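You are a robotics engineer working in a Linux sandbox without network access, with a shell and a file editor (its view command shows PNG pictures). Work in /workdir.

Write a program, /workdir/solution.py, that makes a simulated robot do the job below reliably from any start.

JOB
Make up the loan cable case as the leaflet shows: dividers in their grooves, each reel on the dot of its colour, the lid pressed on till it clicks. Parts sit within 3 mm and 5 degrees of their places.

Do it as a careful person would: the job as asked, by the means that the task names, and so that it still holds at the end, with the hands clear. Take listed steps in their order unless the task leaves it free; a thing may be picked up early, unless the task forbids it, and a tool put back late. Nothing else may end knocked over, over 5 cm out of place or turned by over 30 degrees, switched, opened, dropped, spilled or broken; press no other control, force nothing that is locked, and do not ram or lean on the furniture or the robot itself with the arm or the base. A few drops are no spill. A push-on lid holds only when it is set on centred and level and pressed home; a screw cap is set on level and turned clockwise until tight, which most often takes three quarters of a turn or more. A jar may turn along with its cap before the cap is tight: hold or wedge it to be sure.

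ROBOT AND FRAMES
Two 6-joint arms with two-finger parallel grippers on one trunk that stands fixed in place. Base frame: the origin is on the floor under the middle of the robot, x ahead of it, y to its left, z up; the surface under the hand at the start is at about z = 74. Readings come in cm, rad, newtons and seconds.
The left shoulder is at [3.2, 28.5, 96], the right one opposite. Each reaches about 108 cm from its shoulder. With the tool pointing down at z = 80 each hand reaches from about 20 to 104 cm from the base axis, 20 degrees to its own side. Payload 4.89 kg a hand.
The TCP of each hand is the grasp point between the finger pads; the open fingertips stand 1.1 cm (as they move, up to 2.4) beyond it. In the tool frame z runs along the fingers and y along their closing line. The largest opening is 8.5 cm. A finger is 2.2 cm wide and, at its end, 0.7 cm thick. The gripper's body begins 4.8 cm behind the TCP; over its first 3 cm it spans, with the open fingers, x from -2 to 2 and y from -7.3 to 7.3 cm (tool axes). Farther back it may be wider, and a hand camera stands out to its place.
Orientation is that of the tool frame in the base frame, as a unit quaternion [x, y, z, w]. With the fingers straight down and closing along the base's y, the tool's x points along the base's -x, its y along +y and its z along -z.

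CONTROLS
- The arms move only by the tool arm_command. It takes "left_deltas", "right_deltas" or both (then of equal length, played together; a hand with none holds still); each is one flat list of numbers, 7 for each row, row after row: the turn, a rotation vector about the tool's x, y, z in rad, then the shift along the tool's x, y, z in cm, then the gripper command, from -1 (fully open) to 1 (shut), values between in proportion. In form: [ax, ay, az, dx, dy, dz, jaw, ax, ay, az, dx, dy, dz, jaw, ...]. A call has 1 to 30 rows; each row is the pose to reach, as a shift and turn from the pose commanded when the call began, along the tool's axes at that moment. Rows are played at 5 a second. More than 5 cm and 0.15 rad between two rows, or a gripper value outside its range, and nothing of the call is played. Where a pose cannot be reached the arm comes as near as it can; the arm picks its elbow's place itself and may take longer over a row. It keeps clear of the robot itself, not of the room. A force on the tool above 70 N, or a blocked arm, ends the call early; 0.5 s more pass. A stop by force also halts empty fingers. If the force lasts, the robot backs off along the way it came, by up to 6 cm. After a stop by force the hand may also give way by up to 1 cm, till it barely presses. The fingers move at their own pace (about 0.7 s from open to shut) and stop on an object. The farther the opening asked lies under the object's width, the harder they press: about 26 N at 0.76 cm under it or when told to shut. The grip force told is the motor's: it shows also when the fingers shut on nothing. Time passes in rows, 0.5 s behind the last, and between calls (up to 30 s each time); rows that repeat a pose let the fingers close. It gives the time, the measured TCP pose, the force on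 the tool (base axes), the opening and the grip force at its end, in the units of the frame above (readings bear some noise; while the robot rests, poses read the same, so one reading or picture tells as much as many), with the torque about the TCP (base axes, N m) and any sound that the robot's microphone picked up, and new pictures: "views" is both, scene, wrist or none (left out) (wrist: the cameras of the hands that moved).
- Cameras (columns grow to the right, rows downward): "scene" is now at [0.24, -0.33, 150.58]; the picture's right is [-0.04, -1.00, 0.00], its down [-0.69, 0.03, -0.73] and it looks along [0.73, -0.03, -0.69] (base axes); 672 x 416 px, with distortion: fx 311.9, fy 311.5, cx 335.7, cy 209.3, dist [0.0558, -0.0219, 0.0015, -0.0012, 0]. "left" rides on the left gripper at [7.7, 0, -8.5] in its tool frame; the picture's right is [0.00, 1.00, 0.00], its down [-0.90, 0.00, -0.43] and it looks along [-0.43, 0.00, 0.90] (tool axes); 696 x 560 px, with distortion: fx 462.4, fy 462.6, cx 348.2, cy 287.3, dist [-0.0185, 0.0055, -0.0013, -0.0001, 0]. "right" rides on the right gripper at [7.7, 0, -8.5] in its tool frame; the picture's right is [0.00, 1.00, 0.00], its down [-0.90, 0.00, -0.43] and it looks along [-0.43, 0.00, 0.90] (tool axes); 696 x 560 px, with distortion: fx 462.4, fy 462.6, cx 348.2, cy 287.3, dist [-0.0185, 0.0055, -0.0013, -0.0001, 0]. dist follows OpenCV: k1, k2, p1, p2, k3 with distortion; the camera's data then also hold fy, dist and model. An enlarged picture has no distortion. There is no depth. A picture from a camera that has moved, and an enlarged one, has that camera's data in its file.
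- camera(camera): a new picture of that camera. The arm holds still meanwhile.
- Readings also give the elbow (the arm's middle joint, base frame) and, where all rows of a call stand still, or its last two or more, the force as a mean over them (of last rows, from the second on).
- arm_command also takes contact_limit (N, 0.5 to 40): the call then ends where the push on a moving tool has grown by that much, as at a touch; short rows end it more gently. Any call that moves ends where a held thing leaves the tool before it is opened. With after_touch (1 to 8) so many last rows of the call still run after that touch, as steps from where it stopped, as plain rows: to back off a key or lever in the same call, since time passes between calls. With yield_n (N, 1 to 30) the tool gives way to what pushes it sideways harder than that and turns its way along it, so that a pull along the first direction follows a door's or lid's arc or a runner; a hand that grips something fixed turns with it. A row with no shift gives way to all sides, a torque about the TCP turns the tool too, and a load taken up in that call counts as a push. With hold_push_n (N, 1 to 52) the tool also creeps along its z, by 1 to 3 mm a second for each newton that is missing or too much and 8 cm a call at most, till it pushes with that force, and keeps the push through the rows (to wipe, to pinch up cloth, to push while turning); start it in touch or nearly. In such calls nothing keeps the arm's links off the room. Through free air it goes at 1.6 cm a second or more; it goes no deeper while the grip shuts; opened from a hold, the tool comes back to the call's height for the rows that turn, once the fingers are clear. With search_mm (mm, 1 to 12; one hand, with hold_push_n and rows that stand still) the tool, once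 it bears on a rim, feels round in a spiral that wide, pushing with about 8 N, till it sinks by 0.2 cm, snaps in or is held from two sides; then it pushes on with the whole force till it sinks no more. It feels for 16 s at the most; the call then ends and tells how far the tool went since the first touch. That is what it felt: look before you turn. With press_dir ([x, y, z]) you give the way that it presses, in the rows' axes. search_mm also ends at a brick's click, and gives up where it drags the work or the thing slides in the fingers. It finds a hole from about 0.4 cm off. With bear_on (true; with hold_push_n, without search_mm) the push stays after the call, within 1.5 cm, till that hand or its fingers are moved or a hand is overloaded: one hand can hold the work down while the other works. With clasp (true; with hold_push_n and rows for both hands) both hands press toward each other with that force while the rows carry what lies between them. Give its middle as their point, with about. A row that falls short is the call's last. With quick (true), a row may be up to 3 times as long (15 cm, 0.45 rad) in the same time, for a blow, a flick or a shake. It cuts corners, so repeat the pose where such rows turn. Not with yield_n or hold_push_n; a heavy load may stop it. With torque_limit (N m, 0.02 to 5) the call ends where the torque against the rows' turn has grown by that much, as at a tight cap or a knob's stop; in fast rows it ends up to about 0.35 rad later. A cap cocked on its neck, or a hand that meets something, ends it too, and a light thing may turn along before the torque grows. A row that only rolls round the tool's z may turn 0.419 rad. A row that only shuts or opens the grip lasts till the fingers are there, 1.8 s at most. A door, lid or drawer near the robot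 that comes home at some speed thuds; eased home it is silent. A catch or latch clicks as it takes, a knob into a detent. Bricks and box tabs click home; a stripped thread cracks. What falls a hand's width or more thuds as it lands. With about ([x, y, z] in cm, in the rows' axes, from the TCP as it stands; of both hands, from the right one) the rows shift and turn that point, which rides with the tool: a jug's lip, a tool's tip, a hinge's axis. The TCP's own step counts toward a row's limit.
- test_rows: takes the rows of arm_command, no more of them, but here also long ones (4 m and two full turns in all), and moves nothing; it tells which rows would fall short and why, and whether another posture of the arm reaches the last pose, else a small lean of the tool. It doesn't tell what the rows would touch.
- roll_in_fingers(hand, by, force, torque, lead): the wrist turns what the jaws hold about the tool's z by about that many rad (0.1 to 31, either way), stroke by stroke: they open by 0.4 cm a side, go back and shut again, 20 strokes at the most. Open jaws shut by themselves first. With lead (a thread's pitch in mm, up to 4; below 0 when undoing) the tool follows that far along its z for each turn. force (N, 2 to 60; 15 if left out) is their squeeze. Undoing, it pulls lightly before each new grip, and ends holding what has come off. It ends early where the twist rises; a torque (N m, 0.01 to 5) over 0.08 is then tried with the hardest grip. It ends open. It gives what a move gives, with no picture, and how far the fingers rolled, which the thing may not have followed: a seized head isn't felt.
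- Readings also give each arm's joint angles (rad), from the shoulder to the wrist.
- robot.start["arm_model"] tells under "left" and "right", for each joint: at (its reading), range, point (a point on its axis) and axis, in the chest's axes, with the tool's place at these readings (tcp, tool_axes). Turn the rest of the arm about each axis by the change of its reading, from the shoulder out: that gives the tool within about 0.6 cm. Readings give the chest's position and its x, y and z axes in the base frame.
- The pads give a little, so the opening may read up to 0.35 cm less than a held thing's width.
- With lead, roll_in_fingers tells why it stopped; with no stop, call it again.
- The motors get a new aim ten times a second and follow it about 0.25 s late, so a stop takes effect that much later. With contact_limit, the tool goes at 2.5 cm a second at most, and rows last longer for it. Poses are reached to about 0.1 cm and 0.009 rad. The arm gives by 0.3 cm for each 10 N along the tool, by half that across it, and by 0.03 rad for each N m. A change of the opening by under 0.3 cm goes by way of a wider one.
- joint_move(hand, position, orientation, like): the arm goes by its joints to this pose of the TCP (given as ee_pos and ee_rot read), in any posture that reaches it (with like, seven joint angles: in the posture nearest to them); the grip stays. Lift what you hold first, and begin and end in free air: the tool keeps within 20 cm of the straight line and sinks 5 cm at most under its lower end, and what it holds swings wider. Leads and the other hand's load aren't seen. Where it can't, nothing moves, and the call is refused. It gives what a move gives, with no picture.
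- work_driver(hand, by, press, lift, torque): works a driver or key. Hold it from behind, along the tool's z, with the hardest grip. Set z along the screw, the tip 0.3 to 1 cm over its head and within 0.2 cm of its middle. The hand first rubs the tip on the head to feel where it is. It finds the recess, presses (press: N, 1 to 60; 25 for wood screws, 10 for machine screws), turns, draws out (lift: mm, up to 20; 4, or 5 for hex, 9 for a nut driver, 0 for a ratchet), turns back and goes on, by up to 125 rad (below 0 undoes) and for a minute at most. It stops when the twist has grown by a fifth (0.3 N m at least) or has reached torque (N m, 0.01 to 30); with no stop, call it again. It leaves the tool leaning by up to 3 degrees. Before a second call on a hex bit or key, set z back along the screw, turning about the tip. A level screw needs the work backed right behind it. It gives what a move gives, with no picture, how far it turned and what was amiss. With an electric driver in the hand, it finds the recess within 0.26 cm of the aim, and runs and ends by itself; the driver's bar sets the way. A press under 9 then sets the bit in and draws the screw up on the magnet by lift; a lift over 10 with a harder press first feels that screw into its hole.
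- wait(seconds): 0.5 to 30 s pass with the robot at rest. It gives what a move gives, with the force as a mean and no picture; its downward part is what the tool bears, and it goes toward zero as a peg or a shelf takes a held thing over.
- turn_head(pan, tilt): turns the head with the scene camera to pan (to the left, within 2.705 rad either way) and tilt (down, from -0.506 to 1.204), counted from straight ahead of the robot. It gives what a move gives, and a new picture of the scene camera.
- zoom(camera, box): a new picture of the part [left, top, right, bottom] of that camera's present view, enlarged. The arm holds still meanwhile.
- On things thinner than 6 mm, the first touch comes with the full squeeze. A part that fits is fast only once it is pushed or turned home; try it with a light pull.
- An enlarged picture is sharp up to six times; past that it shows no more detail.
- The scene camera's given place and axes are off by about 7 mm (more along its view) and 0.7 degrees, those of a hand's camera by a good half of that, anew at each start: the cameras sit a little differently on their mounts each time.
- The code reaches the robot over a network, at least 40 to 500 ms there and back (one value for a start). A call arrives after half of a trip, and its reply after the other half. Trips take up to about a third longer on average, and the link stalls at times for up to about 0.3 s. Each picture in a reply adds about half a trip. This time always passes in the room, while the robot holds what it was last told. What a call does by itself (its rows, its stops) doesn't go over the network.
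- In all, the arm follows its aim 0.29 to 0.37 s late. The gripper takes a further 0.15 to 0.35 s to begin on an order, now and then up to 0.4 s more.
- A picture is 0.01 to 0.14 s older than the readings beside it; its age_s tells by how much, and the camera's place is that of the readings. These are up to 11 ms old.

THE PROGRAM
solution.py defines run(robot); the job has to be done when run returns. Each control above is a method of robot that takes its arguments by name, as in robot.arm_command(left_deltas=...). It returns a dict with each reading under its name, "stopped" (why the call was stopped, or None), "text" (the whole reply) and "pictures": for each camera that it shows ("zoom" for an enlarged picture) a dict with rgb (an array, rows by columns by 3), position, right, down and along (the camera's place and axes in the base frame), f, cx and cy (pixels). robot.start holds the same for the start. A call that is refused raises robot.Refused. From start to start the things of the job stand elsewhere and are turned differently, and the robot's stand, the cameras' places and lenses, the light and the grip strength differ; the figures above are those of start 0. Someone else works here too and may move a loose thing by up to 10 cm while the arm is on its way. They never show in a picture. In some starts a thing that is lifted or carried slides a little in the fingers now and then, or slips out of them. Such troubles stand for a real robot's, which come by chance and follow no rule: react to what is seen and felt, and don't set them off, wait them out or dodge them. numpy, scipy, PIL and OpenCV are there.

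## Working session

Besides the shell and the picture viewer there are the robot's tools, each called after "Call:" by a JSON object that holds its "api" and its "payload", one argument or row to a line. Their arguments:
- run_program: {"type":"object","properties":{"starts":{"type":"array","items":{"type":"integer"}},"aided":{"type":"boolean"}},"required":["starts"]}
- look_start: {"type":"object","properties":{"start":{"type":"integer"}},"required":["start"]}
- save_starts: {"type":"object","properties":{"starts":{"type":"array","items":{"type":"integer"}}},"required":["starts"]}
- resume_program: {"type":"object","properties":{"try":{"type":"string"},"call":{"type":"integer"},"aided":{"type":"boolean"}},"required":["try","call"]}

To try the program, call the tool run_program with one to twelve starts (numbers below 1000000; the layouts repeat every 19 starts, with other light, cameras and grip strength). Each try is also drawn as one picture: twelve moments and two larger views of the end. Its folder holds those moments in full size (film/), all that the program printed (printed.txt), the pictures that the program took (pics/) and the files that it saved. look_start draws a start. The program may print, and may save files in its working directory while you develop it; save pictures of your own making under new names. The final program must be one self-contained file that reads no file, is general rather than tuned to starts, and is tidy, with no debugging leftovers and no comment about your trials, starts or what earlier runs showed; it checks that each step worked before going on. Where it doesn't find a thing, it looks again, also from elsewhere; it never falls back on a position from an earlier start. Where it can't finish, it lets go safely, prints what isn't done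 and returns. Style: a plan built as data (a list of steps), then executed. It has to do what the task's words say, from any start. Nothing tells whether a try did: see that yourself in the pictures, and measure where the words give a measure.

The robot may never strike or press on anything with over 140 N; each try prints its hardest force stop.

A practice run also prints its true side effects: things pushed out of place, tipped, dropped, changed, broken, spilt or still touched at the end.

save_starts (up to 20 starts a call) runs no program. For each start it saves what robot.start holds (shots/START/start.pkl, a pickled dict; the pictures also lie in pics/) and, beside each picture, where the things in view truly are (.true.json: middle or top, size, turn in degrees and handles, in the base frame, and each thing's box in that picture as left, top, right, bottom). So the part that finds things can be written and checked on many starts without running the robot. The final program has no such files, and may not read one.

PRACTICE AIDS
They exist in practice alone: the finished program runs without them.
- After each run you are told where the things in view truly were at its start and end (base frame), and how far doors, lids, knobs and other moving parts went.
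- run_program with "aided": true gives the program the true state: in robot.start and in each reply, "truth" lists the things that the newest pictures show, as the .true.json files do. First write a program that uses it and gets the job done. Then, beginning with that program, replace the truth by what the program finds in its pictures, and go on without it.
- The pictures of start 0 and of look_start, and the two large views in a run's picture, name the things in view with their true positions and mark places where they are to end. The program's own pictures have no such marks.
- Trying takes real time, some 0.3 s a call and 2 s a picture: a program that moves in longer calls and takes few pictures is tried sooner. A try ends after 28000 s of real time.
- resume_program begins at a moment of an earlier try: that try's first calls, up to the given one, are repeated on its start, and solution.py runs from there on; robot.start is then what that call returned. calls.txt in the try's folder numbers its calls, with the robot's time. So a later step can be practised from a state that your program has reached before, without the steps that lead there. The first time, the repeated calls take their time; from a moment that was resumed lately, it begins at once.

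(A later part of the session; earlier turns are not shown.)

View /workdir/pics/a.png

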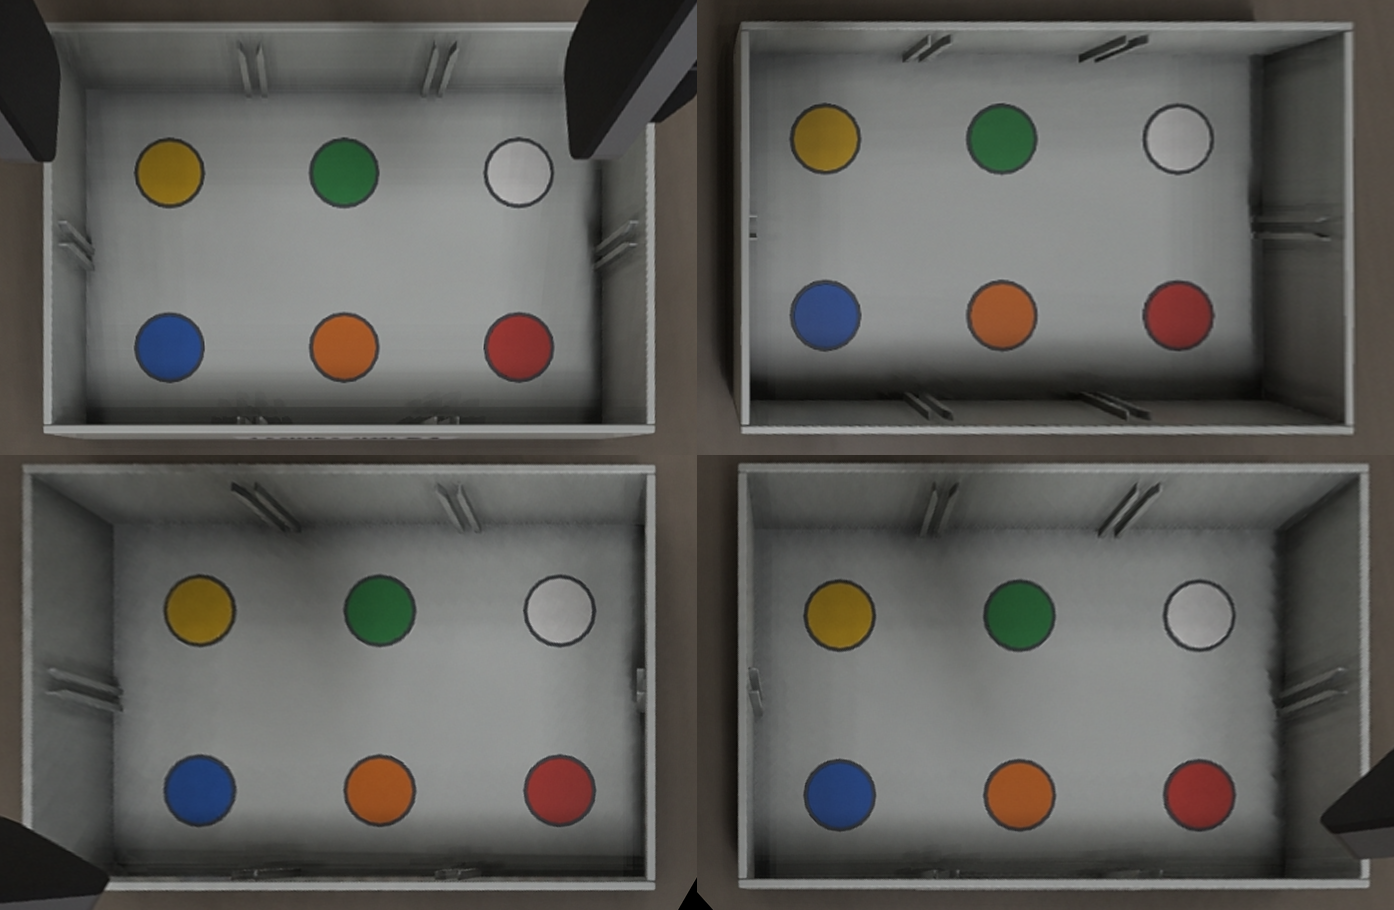

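View /workdir/pics/b.png

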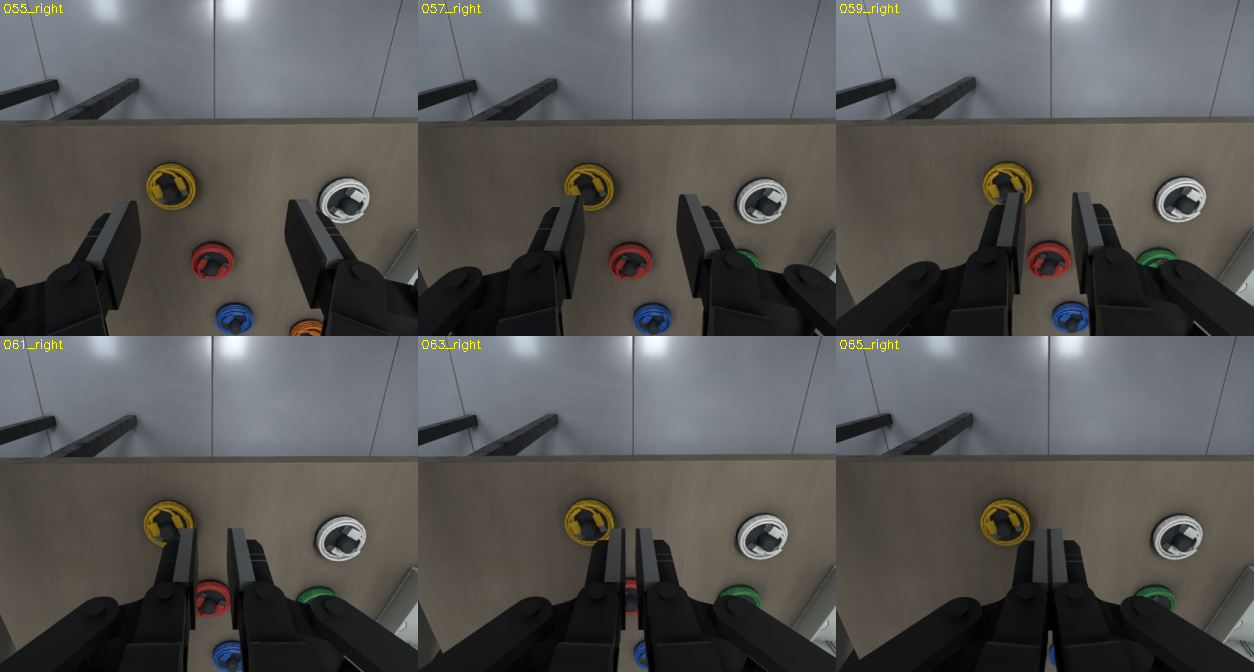

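```bash
cd /workdir; cat > dev/base.py <<'E'
import numpy as np, pickle, cv2
from scipy.spatial.transform import Rotation as Rot
np.set_printoptions(precision=2,suppress=True,linewidth=200)
def pose(r,h): return np.array(r[h+'_ee_pos']), Rot.from_quat(r[h+'_ee_rot'])
def down(yaw,pitch=0,roll=0):
    return Rot.from_euler('z',yaw,degrees=True)*Rot.from_quat([0,1,0,0])*Rot.from_euler('y',pitch,degrees=True)*Rot.from_euler('x',roll,degrees=True)
def rz(a): return Rot.from_euler('z',a,degrees=True)
class H:
    def __init__(s,robot):
        s.robot=robot; s.r=robot.start; s.w={'left':8.5,'right':8.5}; s.log=[]
        s.cmd={h:pose(s.r,h) for h in s.w}; s.ang={h:np.zeros(3) for h in s.w}
    def show(s,h,p,R,tag=''):
        p1,R1=pose(s.r,h)
        extra=[l for l in s.r['text'].split('\n') if not any(l.startswith(k) for k in ('time','left_','right_','chest','head','left joints','right joints'))]
        print(tag,s.r['time'],h[0],p1,'e',p1-p,(R1*R.inv()).as_rotvec(degrees=True),'F',s.r[h+'_ft_force'],'w',s.r[h+'_gripper_width'],s.r[h+'_finger_force'],s.r['stopped'] or '',extra or '')
    def go(s,h,p=None,ang=None,views='none',w=None,step=3.0,hold=0,tag='',**kw):
        if w is not None: s.w[h]=w
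        p0,R0=s.cmd[h]; a0=s.ang[h]
        p=p0 if p is None else np.array(p,float); a=a0 if ang is None else np.r_[ang,0,0][:3]
        n=int(max(1,np.ceil(max(np.linalg.norm(p-p0)/step,np.linalg.norm(a-a0)/7))))
        rows=[]
        for i in list(range(1,n+1))+[n]*hold:
            rows+=list((R0.inv()*down(*(a0+(a-a0)*i/n))).as_rotvec())+list(R0.inv().apply((p-p0)*i/n))+[1-s.w[h]/4.25]
        s.r=s.robot.arm_command(**{h+'_deltas':[float(x) for x in rows]},views=views,**kw)
        s.show(h,p,down(*a),tag)
        s.cmd[h]=(p,down(*a)); s.ang[h]=a
        if s.r['stopped'] or 'out of reach' in s.r['text'] or 'hold_push_n' in kw: s.cmd[h]=(pose(s.r,h)[0],down(*a))
        if s.r.get('pictures'): s.log.append(s.r)
        return s.r
    def pic(s,c):
        r=s.robot.camera(camera=c); r['state']={k:v for k,v in s.r.items() if k!='pictures'}; s.log.append(r); return r
    def zoom(s,c,box):
        r=s.robot.zoom(camera=c,box=box); r['cam']=c; s.log.append(r); return r
    def save(s): pickle.dump(s.log,open('log.pkl','wb'))
def camat(target,R,dist,u=0):
    return np.array(target)-R.apply(np.array([7.7,0,-8.5])+dist*np.array([-.4305,0,.9026]))
E
cat > dev/e3.py <<'E'
def run(robot):
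    h=H(robot)
    try: job(h,robot)
    finally: h.save()
def job(h,robot):
    T={}
    def upd(r):
        sh=[]
        for t in r.get('truth',[]):
            if t['name']=='short divider': sh.append(t)
            else: T[t['name']]=t
        if sh: T['shorts']=sh
    def look(c): upd(h.pic(c))
    def rep(n):
        for t in (T['shorts'] if n=='short divider' else [T[n]]): print('     truth',n,t['centre'],t['yaw'],t['tilt'],t['foot_top_z'])
    upd(robot.start)
    def case():
        t=T['loan cable case']; return np.array(t['centre'][:2]+[0]),t['yaw']
    for k in range(3):
        name='long divider' if k==0 else 'short divider'
        def cur():
            if k==0: return T[name]
            return min([t for t in T['shorts'] if t['centre'][1]>12],key=lambda t:-t['centre'][0])
        t=cur(); off=0 if k==0 else -2
        h.go('left',np.r_[t['centre'][:2],86],t['yaw'],w=2.4); look('left'); t=cur()
        g=np.array(t['centre'][:2]+[0])+rz(t['yaw']).apply([off,0,0])
        h.go('left',g+[0,0,82],t['yaw'])
        h.go('left',g+[0,0,79.0],step=1,contact_limit=8)
        h.go('left',w=0,hold=3,tag='grip'); look('left'); rep(name)
        h.go('left',g+[0,0,83.5],step=1.5,tag='lift'); look('left'); rep(name)
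        c,y=case(); q=c+rz(y).apply([0,0,0] if k==0 else [(-3.33,3.33)[k-1],-2,0]); yy=y if k==0 else y+90
        h.go('left',q+[0,0,83.5],yy,tag='over'); look('left'); rep(name); rep('loan cable case')
        c,y=case(); q=c+rz(y).apply([0,0,0] if k==0 else [(-3.33,3.33)[k-1],-2,0]); yy=y if k==0 else y+90
        h.go('left',q+[0,0,81.8],yy,step=1,hold=2); look('left'); rep(name)
        h.go('left',q+[0,0,77.6],step=.3,contact_limit=8,tag='insert'); look('left'); rep(name)
        h.go('left',w=2,hold=2)
        h.go('left',q+[0,0,86],step=2); look('left'); rep(name); rep('loan cable case')
    h.go('left',[65,25,92],0)
    for col,i,j in [('white',1,1),('green',0,1),('yellow',-1,1),('red',1,-1),('orange',0,-1),('blue',-1,-1)]:
        name=col+' cable reel'; t=T[name]
        pit=-20 if np.hypot(t['centre'][0]-6,t['centre'][1]+42)>91 else 0
        R=down(0,pit); tip=R.apply([0,0,2.35]); z=76.0+(.35 if pit else 0)
        h.go('right',np.r_[t['centre'][:2],82]-tip,(0,pit),w=3.2); look('right'); t=T[name]
        g=np.r_[t['centre'][:2],0]-tip
        h.go('right',g+[0,0,79]); h.go('right',g+[0,0,z],step=1,contact_limit=8)
        h.go('right',w=0,hold=3,tag='grip'); look('right'); rep(name)
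        h.go('right',g+[0,0,z+5],step=1.5,tag='lift')
        c,y=case(); q=c+rz(y).apply([6.66*i,3.33*j,0])-tip
        h.go('right',q+[0,0,z+5],tag='over'); look('right'); rep(name)
        h.go('right',q+[0,0,z-.2],step=.4,contact_limit=5,tag='set'); 
        h.go('right',w=3,hold=2)
        h.go('right',q+[0,0,z+6],step=2); look('right'); rep(name)
    h.go('right',[65,-25,92],(0,0))
    name='clear case lid'; t=T[name]; pit=-15; R=down(t['yaw']+90,pit); tip=R.apply([0,0,1.9])
    h.go('left',np.r_[t['centre'][:2],82]-tip,(t['yaw']+90,pit),w=8.5); look('left'); t=T[name]
    R=down(t['yaw']+90,pit); g=np.r_[t['centre'][:2],0]-R.apply([0,0,1.9])
    h.go('left',g+[0,0,79],(t['yaw']+90,pit),w=7.5); h.go('left',g+[0,0,75.4],step=1,contact_limit=8)
    h.go('left',w=0,hold=3,tag='grip'); look('left'); rep(name)
    h.go('left',g+[0,0,80.5],step=1.5,tag='lift'); look('left'); rep(name)
    c,y=case(); q=c-down(y+90,pit).apply([0,0,1.9])
    h.go('left',q+[0,0,80.5],(y+90,pit),tag='over'); look('left'); rep(name); rep('loan cable case')
    h.go('left',q+[0,0,77.5],step=.3,contact_limit=5,tag='touch'); look('left'); rep(name)
    for _ in range(8):
        h.go('left',h.cmd['left'][0]-[0,0,.15],tag='press'); look('left'); rep(name)
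        if abs(h.r['left_ft_force'][2])>35: break
    h.go('left',w=7.5,hold=2)
    h.go('left',q+[0,0,86],step=2); look('left'); rep(name); rep('loan cable case')
    h.go('left',[70,20,92],(0,0)); h.zoom('scene',[285,170,375,230])
E
cat dev/base.py dev/e3.py > solution.py
```

```text
(no output)
```

Call:
{"api": "run_program", "payload": {
  "starts": [0],
  "aided": true
}}

```text
start 0: the program crashed; ended at 170 s after 127 calls; force stops 0; side effects: none; picture: runs/005_start0/film.png
truly, at the start (base frame, cm): loan cable case middle [84.4, -0.9, 75.8], turned -102.0 degrees; yellow cable reel middle [71.0, -36.0, 75.4], turned -165.0 degrees; green cable reel middle [81.5, -21.0, 75.4], turned -50.0 degrees; white cable reel middle [70.7, -20.1, 75.4], turned 60.0 degrees; blue cable reel middle [91.9, -32.5, 75.4], turned 148.0 degrees; orange cable reel middle [95.9, -20.4, 75.4], turned -127.0 degrees; red cable reel middle [80.1, -35.8, 75.4], turned -27.0 degrees; long divider middle [78.0, 23.9, 76.5], turned -65.0 degrees; short divider middle [69.8, 20.2, 76.5], turned -65.0 degrees; short divider middle [73.9, 22.0, 76.5], turned -65.0 degrees; clear case lid middle [93.0, 23.7, 75.3], turned -101.0 degrees; divider stand middle [73.9, 22.0, 75.0], turned -65.0 degrees
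truly, at the end (base frame, cm): loan cable case middle [84.6, -0.8, 75.8], turned -102.0 degrees; yellow cable reel middle [87.7, 1.9, 78.5], turned -169.0 degrees; green cable reel middle [87.8, -1.5, 75.8], turned -50.0 degrees; white cable reel middle [86.4, -8.1, 75.8], turned 60.0 degrees; blue cable reel middle [89.5, -24.1, 75.4], turned 141.0 degrees; orange cable reel middle [81.4, -0.2, 75.8], turned -127.0 degrees; red cable reel middle [79.9, -6.4, 75.8], turned -31.0 degrees; long divider middle [84.6, -0.8, 75.7], turned -102.0 degrees; short divider middle [70.7, 18.7, 76.5], turned -65.0 degrees; short divider middle [85.3, 2.5, 75.7], turned -12.0 degrees; clear case lid middle [93.0, 23.7, 75.3], turned -101.0 degrees; divider stand middle [73.9, 22.0, 75.0], turned -65.0 degrees; leaflet middle [116.2, -5.6, 87.3], turned -91.0 degrees
s much as was asked; the commanded pose now lies on the row's line, as far along as the tool got ["stopped in row 14 (right hand): the force on the tool changed by as much as was asked; the commanded pose now lies on the row's line, as far along as the tool got"]
 156.9 r [80.46 -0.22 79.09] e [-0.08 -0.04  0.  ] [ 0.36 -0.73 -0.05] F [-0.2, 0.1, 0.5] w 2.94 0.1  
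 158.2 r [80.4  -0.15 84.5 ] e [-0.14 -0.04 -0.06] [ 0.36 -0.73 -0.05] F [-0.2, 0.6, 0.5] w 2.94 0.1  
     truth orange cable reel [81.4, -0.2, 75.8] -127.0 0 [74.4, 77.3]
 161.5 r [ 91.81 -32.48  84.54] e [-0.09  0.02  0.19] [ 0.57 -0.69  0.  ] F [-0.3, -0.3, -0.1] w 3.18 0.1  
 162.6 r [ 91.96 -32.5   81.41] e [0.06 0.   0.06] [ 0.46 -0.69  0.  ] F [0.7, -0.9, 0.0] w 3.18 0.1  
 164.5 r [ 91.93 -32.5   78.34] e [ 0.03  0.   -0.01] [ 0.46 -0.69  0.  ] F [-0.1, -0.7, -0.5] w 3.18 0.1  
grip 166.4 r [ 91.93 -32.5   78.33] e [ 0.03  0.   -0.02] [ 0.46 -0.69  0.  ] F [0.5, 0.4, 0.1] w 1.57 25.8  
     truth blue cable reel [91.9, -32.5, 75.4] 148.0 0 [74.0, 76.9]
lift 168.1 r [ 91.7  -32.54  83.33] e [-0.2  -0.04 -0.02] [ 0.46 -0.69  0.  ] F [1.1, -0.4, -0.9] w 1.57 26.2  
over 170.2 r [ 87.69 -15.57  83.37] e [  4.96 -21.98   0.02] [ 0.57 -0.57 -0.11] F [0.9, -0.9, -1.7] w 0.01 20.7 stopped in row 8 (right hand): the held thing left the tool; the commanded pose is now the measured one ['stopped in row 8 (right hand): the held thing left the tool; the commanded pose is now the measured one']
     truth blue cable reel [89.5, -24.1, 75.4] 141.0 0 [74.0, 76.9]
Traceback (most recent call last):
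  File "solution.py", line 39, in run
    try: job(h,robot)
         ~~~^^^^^^^^^
  File "solution.py", line 86, in job
    h.go('right',q+[0,0,z-.2],step=.4,contact_limit=5,tag='set');
    ~~~~^^^^^^^^^^^^^^^^^^^^^^^^^^^^^^^^^^^^^^^^^^^^^^^^^^^^^^^^
  File "solution.py", line 24, in go
    s.r=s.robot.arm_command(**{h+'_deltas':[float(x) for x in rows]},views=views,**kw)
        ~~~~~~~~~~~~~~~~~~~^^^^^^^^^^^^^^^^^^^^^^^^^^^^^^^^^^^^^^^^^^^^^^^^^^^^^^^^^^^
Refused: deltas must be a list of 7 to 210 entries
```

```bash
cd /workdir; sed -e 's/\[.stopped in.*//; s/stopped in row/S/; s/(left hand): the force on the tool changed by as much as was asked; the commanded pose now lies on the row.s line, as far along as the tool got/TOUCH/; s/(right hand): the force on the tool changed by as much as was asked; the commanded pose now lies on the row.s line, as far along as the tool got/TOUCH/' runs/005_start0/printed.txt | head -84 | cut -c1-170
```

```text
 2.9 l [78.13 24.05 85.9 ] e [ 0.13  0.15 -0.1 ] [ 0.06  0.1  -0.09] F [0.3, 0.2, 0.8] w 2.36 0.0  
 4.2 l [78.04 23.94 81.98] e [ 0.04  0.04 -0.02] [ 0.1  -0.06 -0.09] F [-0.3, 0.3, -0.2] w 2.36 0.1  
 6.1 l [78.04 23.84 79.02] e [ 0.04 -0.06  0.02] [ 0.1  -0.06 -0.09] F [0.1, -0.3, 0.3] w 2.36 0.1  
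grip 8.0 l [78.04 23.84 79.01] e [ 0.04 -0.06  0.01] [ 0.1  -0.06 -0.09] F [0.0, 0.0, -0.5] w 0.28 21.3  
     truth long divider [78.0, 23.9, 76.5] -65.0 0 [75.2, 77.8]
lift 9.5 l [78.05 23.85 83.49] e [ 0.05 -0.05 -0.01] [ 0.1  -0.06 -0.09] F [-0.1, 0.3, 0.2] w 0.28 21.0  
     truth long divider [78.0, 23.9, 81.0] -65.0 0 [79.6, 82.3]
over 12.1 l [84.33 -0.91 83.35] e [-0.07 -0.01 -0.15] [-0.07  0.09  0.23] F [-0.6, 0.8, -0.8] w 0.28 20.9  
     truth long divider [84.3, -0.9, 80.8] -102.0 0 [79.5, 82.2]
     truth loan cable case [84.4, -0.9, 75.8] -102.0 0 [74.0, 77.6]
 13.8 l [84.44 -0.96 81.8 ] e [ 0.04 -0.06  0.  ] [-0.14  0.18  0.23] F [-0.4, 0.4, -0.6] w 0.28 20.9  
     truth long divider [84.4, -0.9, 79.3] -102.0 0 [77.9, 80.6]
insert 17.8 l [84.45 -0.96 78.23] e [ 0.05 -0.06  0.63] [ 0.07 -0.09  0.23] F [0.1, -0.3, 1.1] w 0.28 21.9 S 15 TOUCH 
     truth long divider [84.4, -0.9, 75.7] -102.0 0 [74.4, 77.0]
 19.7 l [84.44 -0.96 78.23] e [-0.01  0.    0.  ] [ 0.07 -0.09  0.23] F [0.3, 0.1, -0.6] w 1.99 0.1  
 21.2 l [84.43 -0.91 86.04] e [ 0.03 -0.01  0.04] [0.   0.   0.23] F [0.4, -1.0, 0.1] w 1.99 0.1  
     truth long divider [84.4, -0.9, 75.7] -102.0 0 [74.4, 77.0]
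     truth loan cable case [84.4, -0.9, 75.8] -102.0 0 [74.0, 77.6]
 23.8 l [73.85 22.27 85.99] e [-0.05  0.27 -0.01] [-0.25 -0.39  0.  ] F [-0.6, -0.5, -0.5] w 2.38 0.0  
 25.1 l [73.07 23.87 82.07] e [0.02 0.06 0.07] [-0.28 -0.23 -0.09] F [0.2, -0.2, -0.5] w 2.38 0.1  
 27.0 l [72.96 24.   79.03] e [-0.09  0.19  0.03] [-0.12 -0.19 -0.09] F [-0.3, 0.6, -0.2] w 2.38 0.1  
grip 29.1 l [72.96 24.   79.03] e [-0.09  0.19  0.03] [-0.12 -0.19 -0.09] F [0.5, -0.4, -1.3] w 0.27 21.1  
     truth short divider [69.8, 20.2, 76.5] -65.0 0 [75.2, 77.8]
     truth short divider [73.9, 22.0, 76.5] -65.0 1 [75.2, 77.8]
lift 30.6 l [72.96 23.87 83.44] e [-0.09  0.06 -0.06] [-0.19  0.12 -0.09] F [0.9, -0.1, -0.4] w 0.27 21.6  
     truth short divider [69.8, 20.2, 76.5] -65.0 0 [75.2, 77.8]
     truth short divider [73.9, 21.9, 80.9] -65.0 0 [79.6, 82.2]
over 33.0 l [83.08  2.73 83.4 ] e [-0.06 -0.04 -0.1 ] [ 0.13  0.1  -0.29] F [0.4, 0.3, 0.8] w 0.27 20.5  
     truth short divider [69.8, 20.2, 76.5] -65.0 0 [75.2, 77.8]
     truth short divider [85.2, 2.3, 80.9] -12.0 0 [79.5, 82.2]
     truth loan cable case [84.4, -0.9, 75.8] -102.0 0 [74.0, 77.6]
 34.7 l [83.11  2.84 81.71] e [-0.03  0.07 -0.09] [0.13 0.1  0.18] F [0.7, -0.1, -0.3] w 0.27 20.7  
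     truth short divider [69.8, 20.2, 76.5] -65.0 0 [75.2, 77.8]
     truth short divider [85.2, 2.4, 79.2] -12.0 0 [77.8, 80.5]
insert 38.5 l [83.13  2.8  78.25] e [-0.01  0.03  0.65] [ 0.09 -0.24  0.18] F [-0.1, 0.3, 1.0] w 0.27 21.3 S 15 TOUCH 
     truth short divider [69.8, 20.2, 76.5] -65.0 0 [75.2, 77.8]
     truth short divider [85.2, 2.4, 75.7] -12.0 0 [74.4, 77.0]
 40.6 l [83.1   2.9  78.24] e [-0.03  0.1  -0.01] [ 0.09 -0.24  0.18] F [0.1, -1.0, -0.1] w 2.0 0.1  
 42.1 l [83.1   2.9  85.83] e [-0.04  0.13 -0.17] [ 0.09 -0.24  0.18] F [-0.3, -0.4, 0.1] w 2.0 0.1  
     truth short divider [69.8, 20.2, 76.5] -65.0 0 [75.2, 77.8]
     truth short divider [85.2, 2.4, 75.7] -12.0 0 [74.4, 77.0]
     truth loan cable case [84.5, -0.9, 75.8] -102.0 0 [74.0, 77.6]
 44.6 l [69.76 20.14 86.07] e [-0.04 -0.06  0.07] [ 0.04 -0.16  0.07] F [-0.8, 0.0, -0.4] w 2.42 0.0  
 45.8 l [68.87 21.87 82.09] e [-0.08 -0.14  0.09] [ 0.19 -0.12  0.16] F [0.0, -0.3, -0.4] w 2.42 0.1  
 47.8 l [68.91 21.98 78.99] e [-0.04 -0.03 -0.01] [ 0.19 -0.12  0.16] F [0.4, -0.7, 0.3] w 2.42 0.0  
grip 49.9 l [68.91 21.98 78.99] e [-0.04 -0.03 -0.01] [ 0.25 -0.03  0.07] F [0.1, 1.1, -0.2] w 0.31 21.4  
     truth short divider [69.8, 20.1, 76.5] -65.0 0 [75.2, 77.8]
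     truth short divider [85.2, 2.4, 75.7] -12.0 0 [74.4, 77.0]
lift 51.3 l [68.91 22.08 83.46] e [-0.04  0.07 -0.04] [ 0.19 -0.12  0.16] F [0.2, -0.2, 0.5] w 0.31 20.9  
     truth short divider [69.8, 20.2, 81.0] -65.0 0 [79.7, 82.3]
     truth short divider [85.2, 2.4, 75.7] -12.0 0 [74.4, 77.0]
over 53.4 l [75.7   8.6  83.46] e [-6.15 12.34 -0.04] [  0.24   0.09 -25.45] F [0.5, 1.2, 0.1] w 0.01 20.9 S 7 (left hand): the held thing left the tool; the commanded po
     truth short divider [70.7, 18.7, 76.5] -65.0 14 [75.2, 77.8]
     truth short divider [85.2, 2.4, 75.7] -12.0 0 [74.4, 77.0]
     truth loan cable case [84.5, -0.9, 75.8] -102.0 0 [74.0, 77.6]
 57.5 l [75.65 -4.92 81.72] e [-6.2  -1.18 -0.08] [  0.24   0.09 -25.92] F [-0.1, -0.6, -0.4] w 0.01 20.8  
     truth short divider [70.7, 18.7, 76.5] -65.0 14 [75.2, 77.8]
     truth short divider [85.2, 2.4, 75.7] -12.0 0 [74.4, 77.0]
insert 60.1 l [75.77 -5.02 79.97] e [-6.08 -1.28  2.37] [  0.24   0.09 -25.92] F [0.1, -0.2, 2.4] w 0.01 16.1 S 10 TOUCH 
     truth short divider [70.7, 18.7, 76.5] -65.0 14 [75.2, 77.8]
     truth short divider [85.2, 2.4, 75.7] -12.0 0 [74.4, 77.0]
 62.0 l [75.67 -4.95 80.01] e [-0.1   0.07  0.04] [  0.24   0.09 -25.92] F [0.5, 0.3, 0.0] w 2.01 0.2  
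 63.7 l [81.71 -6.6  85.93] e [-0.14 -2.86 -0.07] [  0.24   0.09 -25.92] F [-0.5, -0.2, -0.6] w 2.01 0.0  
     truth short divider [70.7, 18.7, 76.5] -65.0 14 [75.2, 77.8]
     truth short divider [85.3, 2.5, 75.7] -12.0 0 [74.4, 77.0]
     truth loan cable case [84.6, -0.8, 75.8] -102.0 0 [74.0, 77.6]
 67.0 l [79.07 26.67 92.25] e [14.07  1.67  0.25] [  0.23   0.12 -25.88] F [0.3, -0.6, -0.5] w 2.01 0.1  
 69.5 r [ 70.76 -20.05  84.49] e [0.06 0.05 0.14] [-0.11 -0.23  0.  ] F [-0.2, 0.1, -0.6] w 3.24 0.0  
 70.6 r [ 70.84 -19.99  81.35] e [0.14 0.11 0.  ] [0. 0. 0.] F [-0.2, 0.5, -0.8] w 3.24 0.1  
 72.5 r [ 70.76 -20.03  78.32] e [ 0.06  0.07 -0.03] [0. 0. 0.] F [-1.0, 0.1, 1.2] w 3.24 0.0  
grip 74.4 r [ 70.76 -20.03  78.31] e [ 0.06  0.07 -0.04] [0. 0. 0.] F [0.1, 0.1, -0.2] w 1.59 26.1  
     truth white cable reel [70.7, -20.0, 75.4] 60.0 0 [74.0, 76.9]
lift 76.1 r [ 70.86 -20.08  83.33] e [ 0.16  0.02 -0.02] [0. 0. 0.] F [-0.6, 0.3, -1.1] w 1.59 25.6  
over 78.2 r [86.67 -8.06 83.47] e [ 0.2  -0.05  0.12] [-0.11  0.    0.  ] F [0.0, 0.6, -1.1] w 1.59 25.9  
     truth white cable reel [86.6, -8.0, 80.6] 60.0 0 [79.1, 82.0]
set 82.0 r [86.52 -8.07 78.72] e [ 0.05 -0.06  0.57] [0. 0. 0.] F [0.3, -0.1, 0.8] w 1.59 25.5 S 14 TOUCH 
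 84.0 r [86.52 -8.08 78.73] e [ 0.   -0.01  0.01] [0. 0. 0.] F [0.5, -0.3, 0.0] w 2.95 0.0  
 85.3 r [86.56 -7.94 84.42] e [0.09 0.07 0.07] [ 0.   -0.11  0.  ] F [-0.3, 0.1, 0.9] w 2.95 0.1  
     truth white cable reel [86.4, -8.1, 75.8] 60.0 0 [74.4, 77.3]
 87.1 r [ 81.53 -21.    84.41] e [0.03 0.   0.06] [ 0.   -0.11  0.  ] F [0.1, -1.3, 0.0] w 3.14 0.0  
 88.2 r [ 81.49 -20.95  81.26] e [-0.01  0.05 -0.09] [-0.11  0.    0.  ] F [0.0, 0.1, -0.2] w 3.14 0.0  
 90.1 r [ 81.54 -20.96  78.36] e [0.04 0.04 0.01] [-0.11  0.    0.  ] F [0.0, 0.0, 0.0] w 3.14 0.2  
grip 92.0 r [ 81.54 -20.96  78.37] e [0.04 0.04 0.02] [-0.11  0.    0.  ] F [-0.4, 1.0, 0.2] w 1.59 25.6  
     truth green cable reel [81.5, -20.9, 75.5] -50.0 0 [74.0, 76.9]
```

View /workdir/runs/005_start0/film.png

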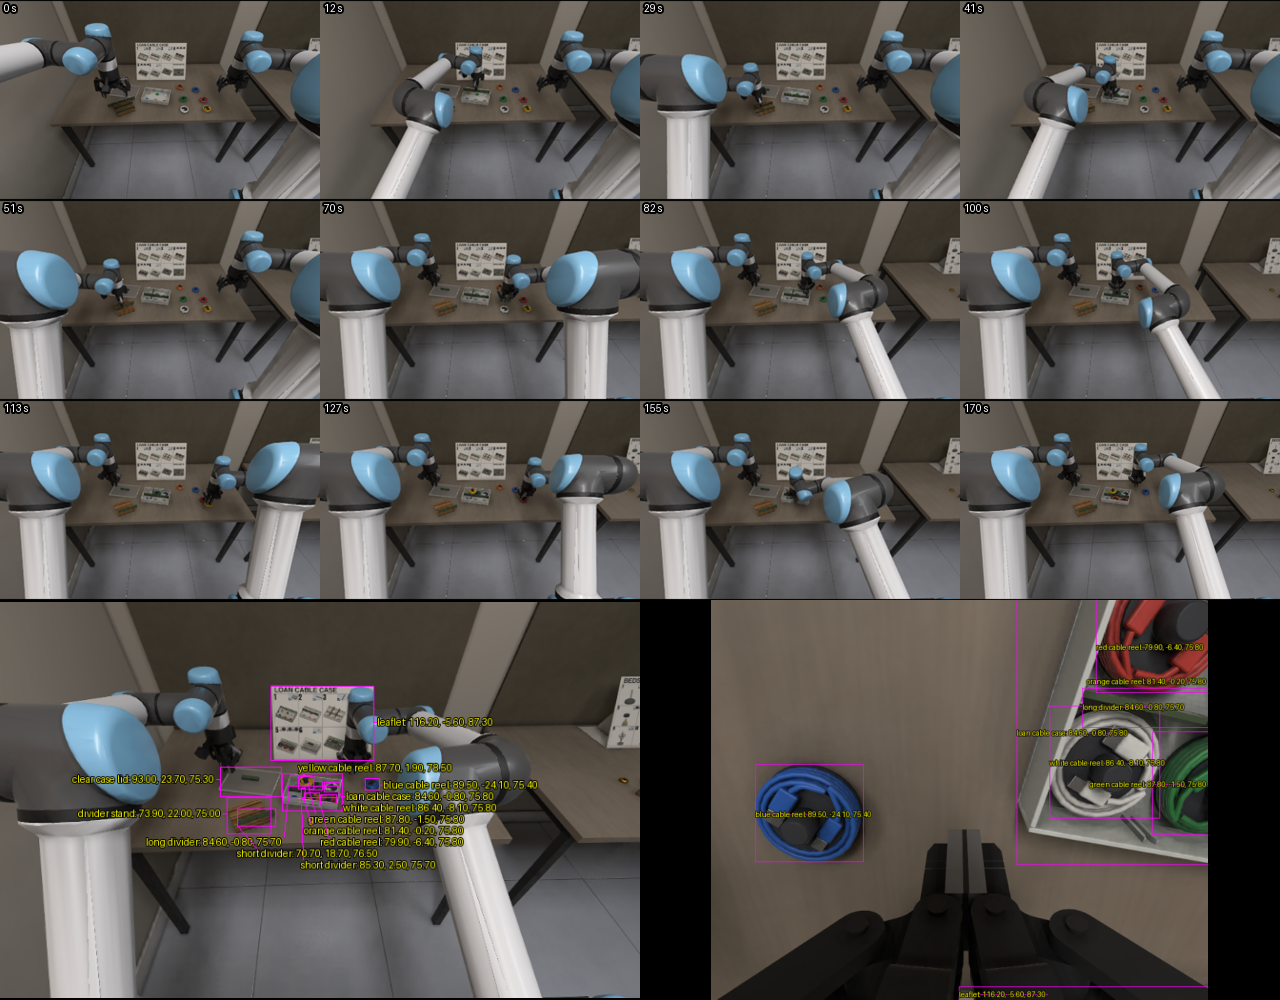

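```bash
cd /workdir; cat > dev/p.sh <<'E'
sed -e 's/\[.stopped in.*//; s/stopped in row/S/; s/([a-z]* hand): the force on the tool changed by as much as was asked; the commanded pose now lies on the row.s line, as far along as the tool got/TOUCH/; s/([a-z]* hand): the held thing left.*/LEFT/' $1/printed.txt
E
sh dev/p.sh runs/005_start0 | sed -n 85,135p | grep -E "truth|S [0-9]|over" | cut -c1-150; cat runs/005_start0/calls.txt | sed -n 30,42p | tr '\n' ';'; ls runs/005_start0/pics/*.png | xargs -n1 basename | tr '\n' ' '
```

```text
over 95.9 r [87.8  -1.56 83.28] e [-0.06 -0.07 -0.07] [-0.11  0.    0.  ] F [-1.2, 0.0, -0.3] w 1.59 25.8  
     truth green cable reel [87.7, -1.6, 80.4] -50.0 0 [78.9, 81.9]
set 99.7 r [87.79 -1.53 78.75] e [-0.07 -0.04  0.6 ] [-0.11  0.    0.  ] F [0.6, 0.5, 0.9] w 1.59 26.2 S 14 TOUCH 
     truth green cable reel [87.8, -1.5, 75.8] -50.0 0 [74.4, 77.3]
     truth yellow cable reel [71.0, -36.0, 75.4] -165.0 0 [74.0, 76.9]
over 116.6 r [87.35  0.81 83.39] e [-1.89 -4.21  0.04] [ 0.11 -0.11  0.11] F [0.5, 0.5, -0.3] w 1.55 26.3  ['right hand out of reach, approached as fa
     truth yellow cable reel [87.3, 0.8, 80.5] -165.0 0 [79.0, 81.9]
     truth yellow cable reel [87.7, 1.9, 78.5] -169.0 6 [76.7, 80.4]
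     truth red cable reel [80.1, -35.7, 75.4] -28.0 0 [74.0, 76.9]
over 133.6 r [80.   -6.61 83.34] e [ 0.04  0.01 -0.01] [ 0.23 -0.57  0.23] F [0.9, 0.5, -0.4] w 1.55 25.8  
     truth red cable reel [79.9, -6.6, 80.5] -31.0 0 [79.0, 82.0]
set 137.2 r [80.01 -6.42 78.67] e [0.05 0.2  0.52] [ 0.23 -0.57  0.23] F [-0.5, -0.6, 1.2] w 1.55 26.1 S 14 TOUCH 
     truth red cable reel [79.9, -6.4, 75.8] -31.0 0 [74.4, 77.3]
     truth orange cable reel [95.9, -20.5, 75.4] -127.0 0 [74.0, 76.9]
over 151.5 r [80.55 -0.29 83.64] e [ 0.01 -0.18  0.08] [ 0.25 -0.73 -0.07] F [0.7, -0.3, -0.8] w 1.61 25.1  
     truth orange cable reel [81.4, -0.3, 80.4] -127.0 0 [79.0, 81.9]
set 155.2 r [80.54 -0.18 79.09] e [ 0.   -0.07  0.73] [ 0.36 -0.73 -0.05] F [0.1, 0.8, 1.3] w 1.55 25.1 S 14 TOUCH 
     truth orange cable reel [81.4, -0.2, 75.8] -127.0 0 [74.4, 77.3]
     truth blue cable reel [91.9, -32.5, 75.4] 148.0 0 [74.0, 76.9]
over 170.2 r [ 87.69 -15.57  83.37] e [  4.96 -21.98   0.02] [ 0.57 -0.57 -0.11] F [0.9, -0.9, -1.7] w 0.01 20.7 S 8 LEFT
     truth blue cable reel [89.5, -24.1, 75.4] 141.0 0 [74.0, 76.9]
30 38.5 s arm_command;31 38.6 s camera;32 40.6 s arm_command;33 42.1 s arm_command;34 42.2 s camera;35 44.6 s arm_command;36 44.6 s camera;37 45.8 s arm_command;38 47.8 s arm_command;39 49.9 s arm_command;40 50.0 s camera;41 51.3 s arm_command;42 51.4 s camera;000_left.png 000_right.png 000_scene.png 002_left.png 007_left.png 009_left.png 012_left.png 014_left.png 017_left.png 020_left.png 023_left.png 028_left.png 030_left.png 032_left.png 035_left.png 037_left.png 041_left.png 043_left.png 048_left.png 051_left.png 053_left.png 056_left.png 058_left.png 062_left.png 066_right.png 070_right.png 074_right.png 079_right.png 082_right.png 086_right.png 090_right.png 095_right.png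 098_right.png 102_right.png 106_right.png 111_right.png 113_right.png 118_right.png 121_right.png 126_right.png 128_right.png 133_right.png 136_right.png 141_right.png 143_right.png 148_right.png 151_right.png 
```

```bash
cd /workdir; python3 - <<'E'
s=open('dev/base.py').read()
s=s.replace("import numpy as np, pickle, cv2","import numpy as np, pickle, cv2\n_f=open('out.txt','w')\n_p=print\ndef print(*a): _p(*a,file=_f,flush=True)")
s=s.replace("        if s.r['stopped'] or 'out of reach' in s.r['text'] or 'hold_push_n' in kw: s.cmd[h]=(pose(s.r,h)[0],down(*a))",
"""        if s.r['stopped'] or 'out of reach' in s.r['text'] or 'hold_push_n' in kw:
            s.cmd[h]=pose(s.r,h); e=(Rot.from_quat([0,1,0,0]).inv()*s.cmd[h][1]).as_euler('ZYX',degrees=True); s.ang[h]=np.array([a[0]+(-e[0]-a[0]+180)%360-180,e[1],e[2]])""")
s=s.replace("s.r['stopped'] or '',extra or '')","(s.r['stopped'] or '')[:60],[e[:150] for e in extra if not e.startswith('stopped')] or '')")
s+='''
def stretch(h,p,R):
    z=R.apply([0,0,1]); sg=1 if h=='left' else -1
    W=np.array(p)-24.2*z-[6,42*sg,96]; rho=np.hypot(*W[:2]); az=np.arctan2(W[1],W[0])+sg*np.arcsin(13.4/rho)
    u=np.array([np.cos(az),np.sin(az),0]); a=np.array([-u[1],u[0],0]); e=np.cross(z,a); e/=np.linalg.norm(e)
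    q=W-10*e; return np.hypot(q@u,q[2])
'''
open('dev/base.py','w').write(s)
E
cat > dev/e4.py <<'E'
def run(robot):
    h=H(robot)
    try: job(h,robot)
    finally: h.save()
def job(h,robot):
    T={}
    def upd(r):
        sh=[]
        for t in r.get('truth',[]):
            if t['name']=='short divider': sh.append(t)
            else:
                o=T.get(t['name'])
                if o and t['name']!=cur[0] and np.linalg.norm(np.array(o['centre'])-t['centre'])>1: print('MOVED',t['name'],o['centre'],t['centre'],o['yaw'],t['yaw'])
                T[t['name']]=t
        if sh: T['shorts']=sh
    cur=['']
    def look(c): upd(h.pic(c))
    def get(n,hand):
        p=pose(h.r,hand)[0]
        return min(T['shorts'],key=lambda t:np.linalg.norm(p-t['centre'])) if n=='short divider' else T[n]
    def rel(n,hand,tag):
        look(hand); t=get(n,hand); p,R=pose(h.r,hand)
        print('REL',tag,n,R.inv().apply(t['centre']-p),round((t['yaw']-h.ang[hand][0]+180)%360-180),t['tilt'],t['centre'],t['foot_top_z'])
    def lost(hand,n):
        if 'left the tool' in (h.r['stopped'] or '') or h.r[hand+'_gripper_width']<.1:
            h.go(hand,h.cmd[hand][0]+[0,0,7],w=8.5); look(hand); look('scene'); h.zoom('scene',[220,150,460,260]); print('DROP',n,T['shorts'] if n=='short divider' else T[n]); return True
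    upd(robot.start)
    def case():
        t=T['loan cable case']; return np.array(t['centre'][:2]+[0]),t['yaw']
    shorts=sorted(T['shorts'],key=lambda t:t['centre'][0])
    for k in range(3):
        name=cur[0]='long divider' if k==0 else 'short divider'
        t=T[name] if k==0 else shorts[k-1]; off=0 if k==0 else -2
        h.go('left',np.r_[t['centre'][:2],86],t['yaw'],w=2.4); look('left'); t=get(name,'left')
        g=np.array(t['centre'][:2]+[0])+rz(t['yaw']).apply([off,0,0])
        h.go('left',g+[0,0,82],t['yaw'])
        h.go('left',g+[0,0,78.6],step=1,contact_limit=8)
        h.go('left',w=0,hold=3,tag='grip'); rel(name,'left','grip')
        h.go('left',g+[0,0,82],step=1.5,tag='lift')
        if lost('left',name): continue
        rel(name,'left','lift')
        c,y=case(); q=c+rz(y).apply([0,0,0] if k==0 else [(3.33,-3.33)[k-1],-2,0]); yy=y if k==0 else y+90
        h.go('left',q+[0,0,82],yy,tag='over')
        if lost('left',name): continue
        rel(name,'left','over')
        c,y=case(); q=c+rz(y).apply([0,0,0] if k==0 else [(3.33,-3.33)[k-1],-2,0]); yy=y if k==0 else y+90
        h.go('left',q+[0,0,81.3],yy,step=1,hold=2)
        h.go('left',q+[0,0,77.4],step=.3,contact_limit=8,tag='insert')
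        if lost('left',name): continue
        h.go('left',w=2,hold=2)
        h.go('left',q+[0,0,86],step=2); look('left'); print('END',name,get(name,'left'),T['loan cable case'])
    h.go('left',[65,25,92],0)
    for col,i,j in [('white',1,1),('green',0,1),('yellow',-1,1),('red',1,-1),('orange',0,-1),('blue',-1,-1)]:
        name=cur[0]=col+' cable reel'; t=T[name]
        c,y=case(); q=c+rz(y).apply([6.66*i,3.33*j,0])
        for pit in range(0,-40,-5):
            R=down(15,pit); tip=R.apply([0,0,2.35])
            if max(stretch('right',np.r_[x[:2],82]-tip,R) for x in (t['centre'],q))<81: break
        h.go('right',np.r_[t['centre'][:2],82]-tip,(15,pit),w=3.2); look('right'); t=T[name]
        g=np.r_[t['centre'][:2],0]-tip
        h.go('right',g+[0,0,78]); h.go('right',g+[0,0,75],step=.3,contact_limit=3); z=h.cmd['right'][0][2]+tip[2]; print('TIP',pit,z); z+=.15
        h.go('right',g+[0,0,z])
        h.go('right',w=0,hold=3,tag='grip'); rel(name,'right','grip')
        h.go('right',g+[0,0,z+4.4],step=1.5,tag='lift')
        if lost('right',name): continue
        c,y=case(); q=c+rz(y).apply([6.66*i,3.33*j,0])-tip
        h.go('right',q+[0,0,z+4.4],tag='over')
        if lost('right',name): continue
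        rel(name,'right','over')
        h.go('right',q+[0,0,z-.2],step=.4,contact_limit=5,tag='set'); 
        if lost('right',name): continue
        h.go('right',w=3,hold=2)
        h.go('right',q+[0,0,z+6],step=2); look('right'); print('END',T[name])
    h.go('right',[65,-25,92],(0,0))
    name=cur[0]='clear case lid'; t=T[name]; pit=-20; R=down(t['yaw']+90,pit); tip=R.apply([0,0,1.9])
    h.go('left',np.r_[t['centre'][:2],82]-tip,(t['yaw']+90,pit),w=8.5); look('left'); t=T[name]
    R=down(t['yaw']+90,pit); g=np.r_[t['centre'][:2],0]-R.apply([0,0,1.9])
    h.go('left',g+[0,0,78],(t['yaw']+90,pit),w=7.5); h.go('left',g+[0,0,74.5],step=.3,contact_limit=3); z=h.cmd['left'][0][2]-g[2]; print('TIP',pit,z); z+=.4
    h.go('left',g+[0,0,z])
    h.go('left',w=0,hold=3,tag='grip'); rel(name,'left','grip')
    h.go('left',g+[0,0,z+4.6],step=1.5,tag='lift')
    if lost('left',name): return
    rel(name,'left','lift')
    c,y=case(); q=c-down(y+90,pit).apply([0,0,1.9])
    h.go('left',q+[0,0,z+4.6],(y+90,pit),tag='over')
    if lost('left',name): return
    rel(name,'left','over')
    h.go('left',q+[0,0,z+2],step=.3,contact_limit=5,tag='touch'); rel(name,'left','touch')
    for _ in range(10):
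        h.go('left',h.cmd['left'][0]-[0,0,.15],tag='press'); print('   ',[t['foot_top_z'] for t in h.r['truth'] if t['name']==name])
        if abs(h.r['left_ft_force'][2])>35: break
    h.go('left',w=7.5,hold=2)
    h.go('left',q+[0,0,86],step=2); look('left'); print('END',T[name],T['loan cable case'])
    h.go('left',[70,20,92],(0,0)); h.zoom('scene',[285,170,375,230])
E
cat dev/base.py dev/e4.py > solution.py
```

```text
(no output)
```

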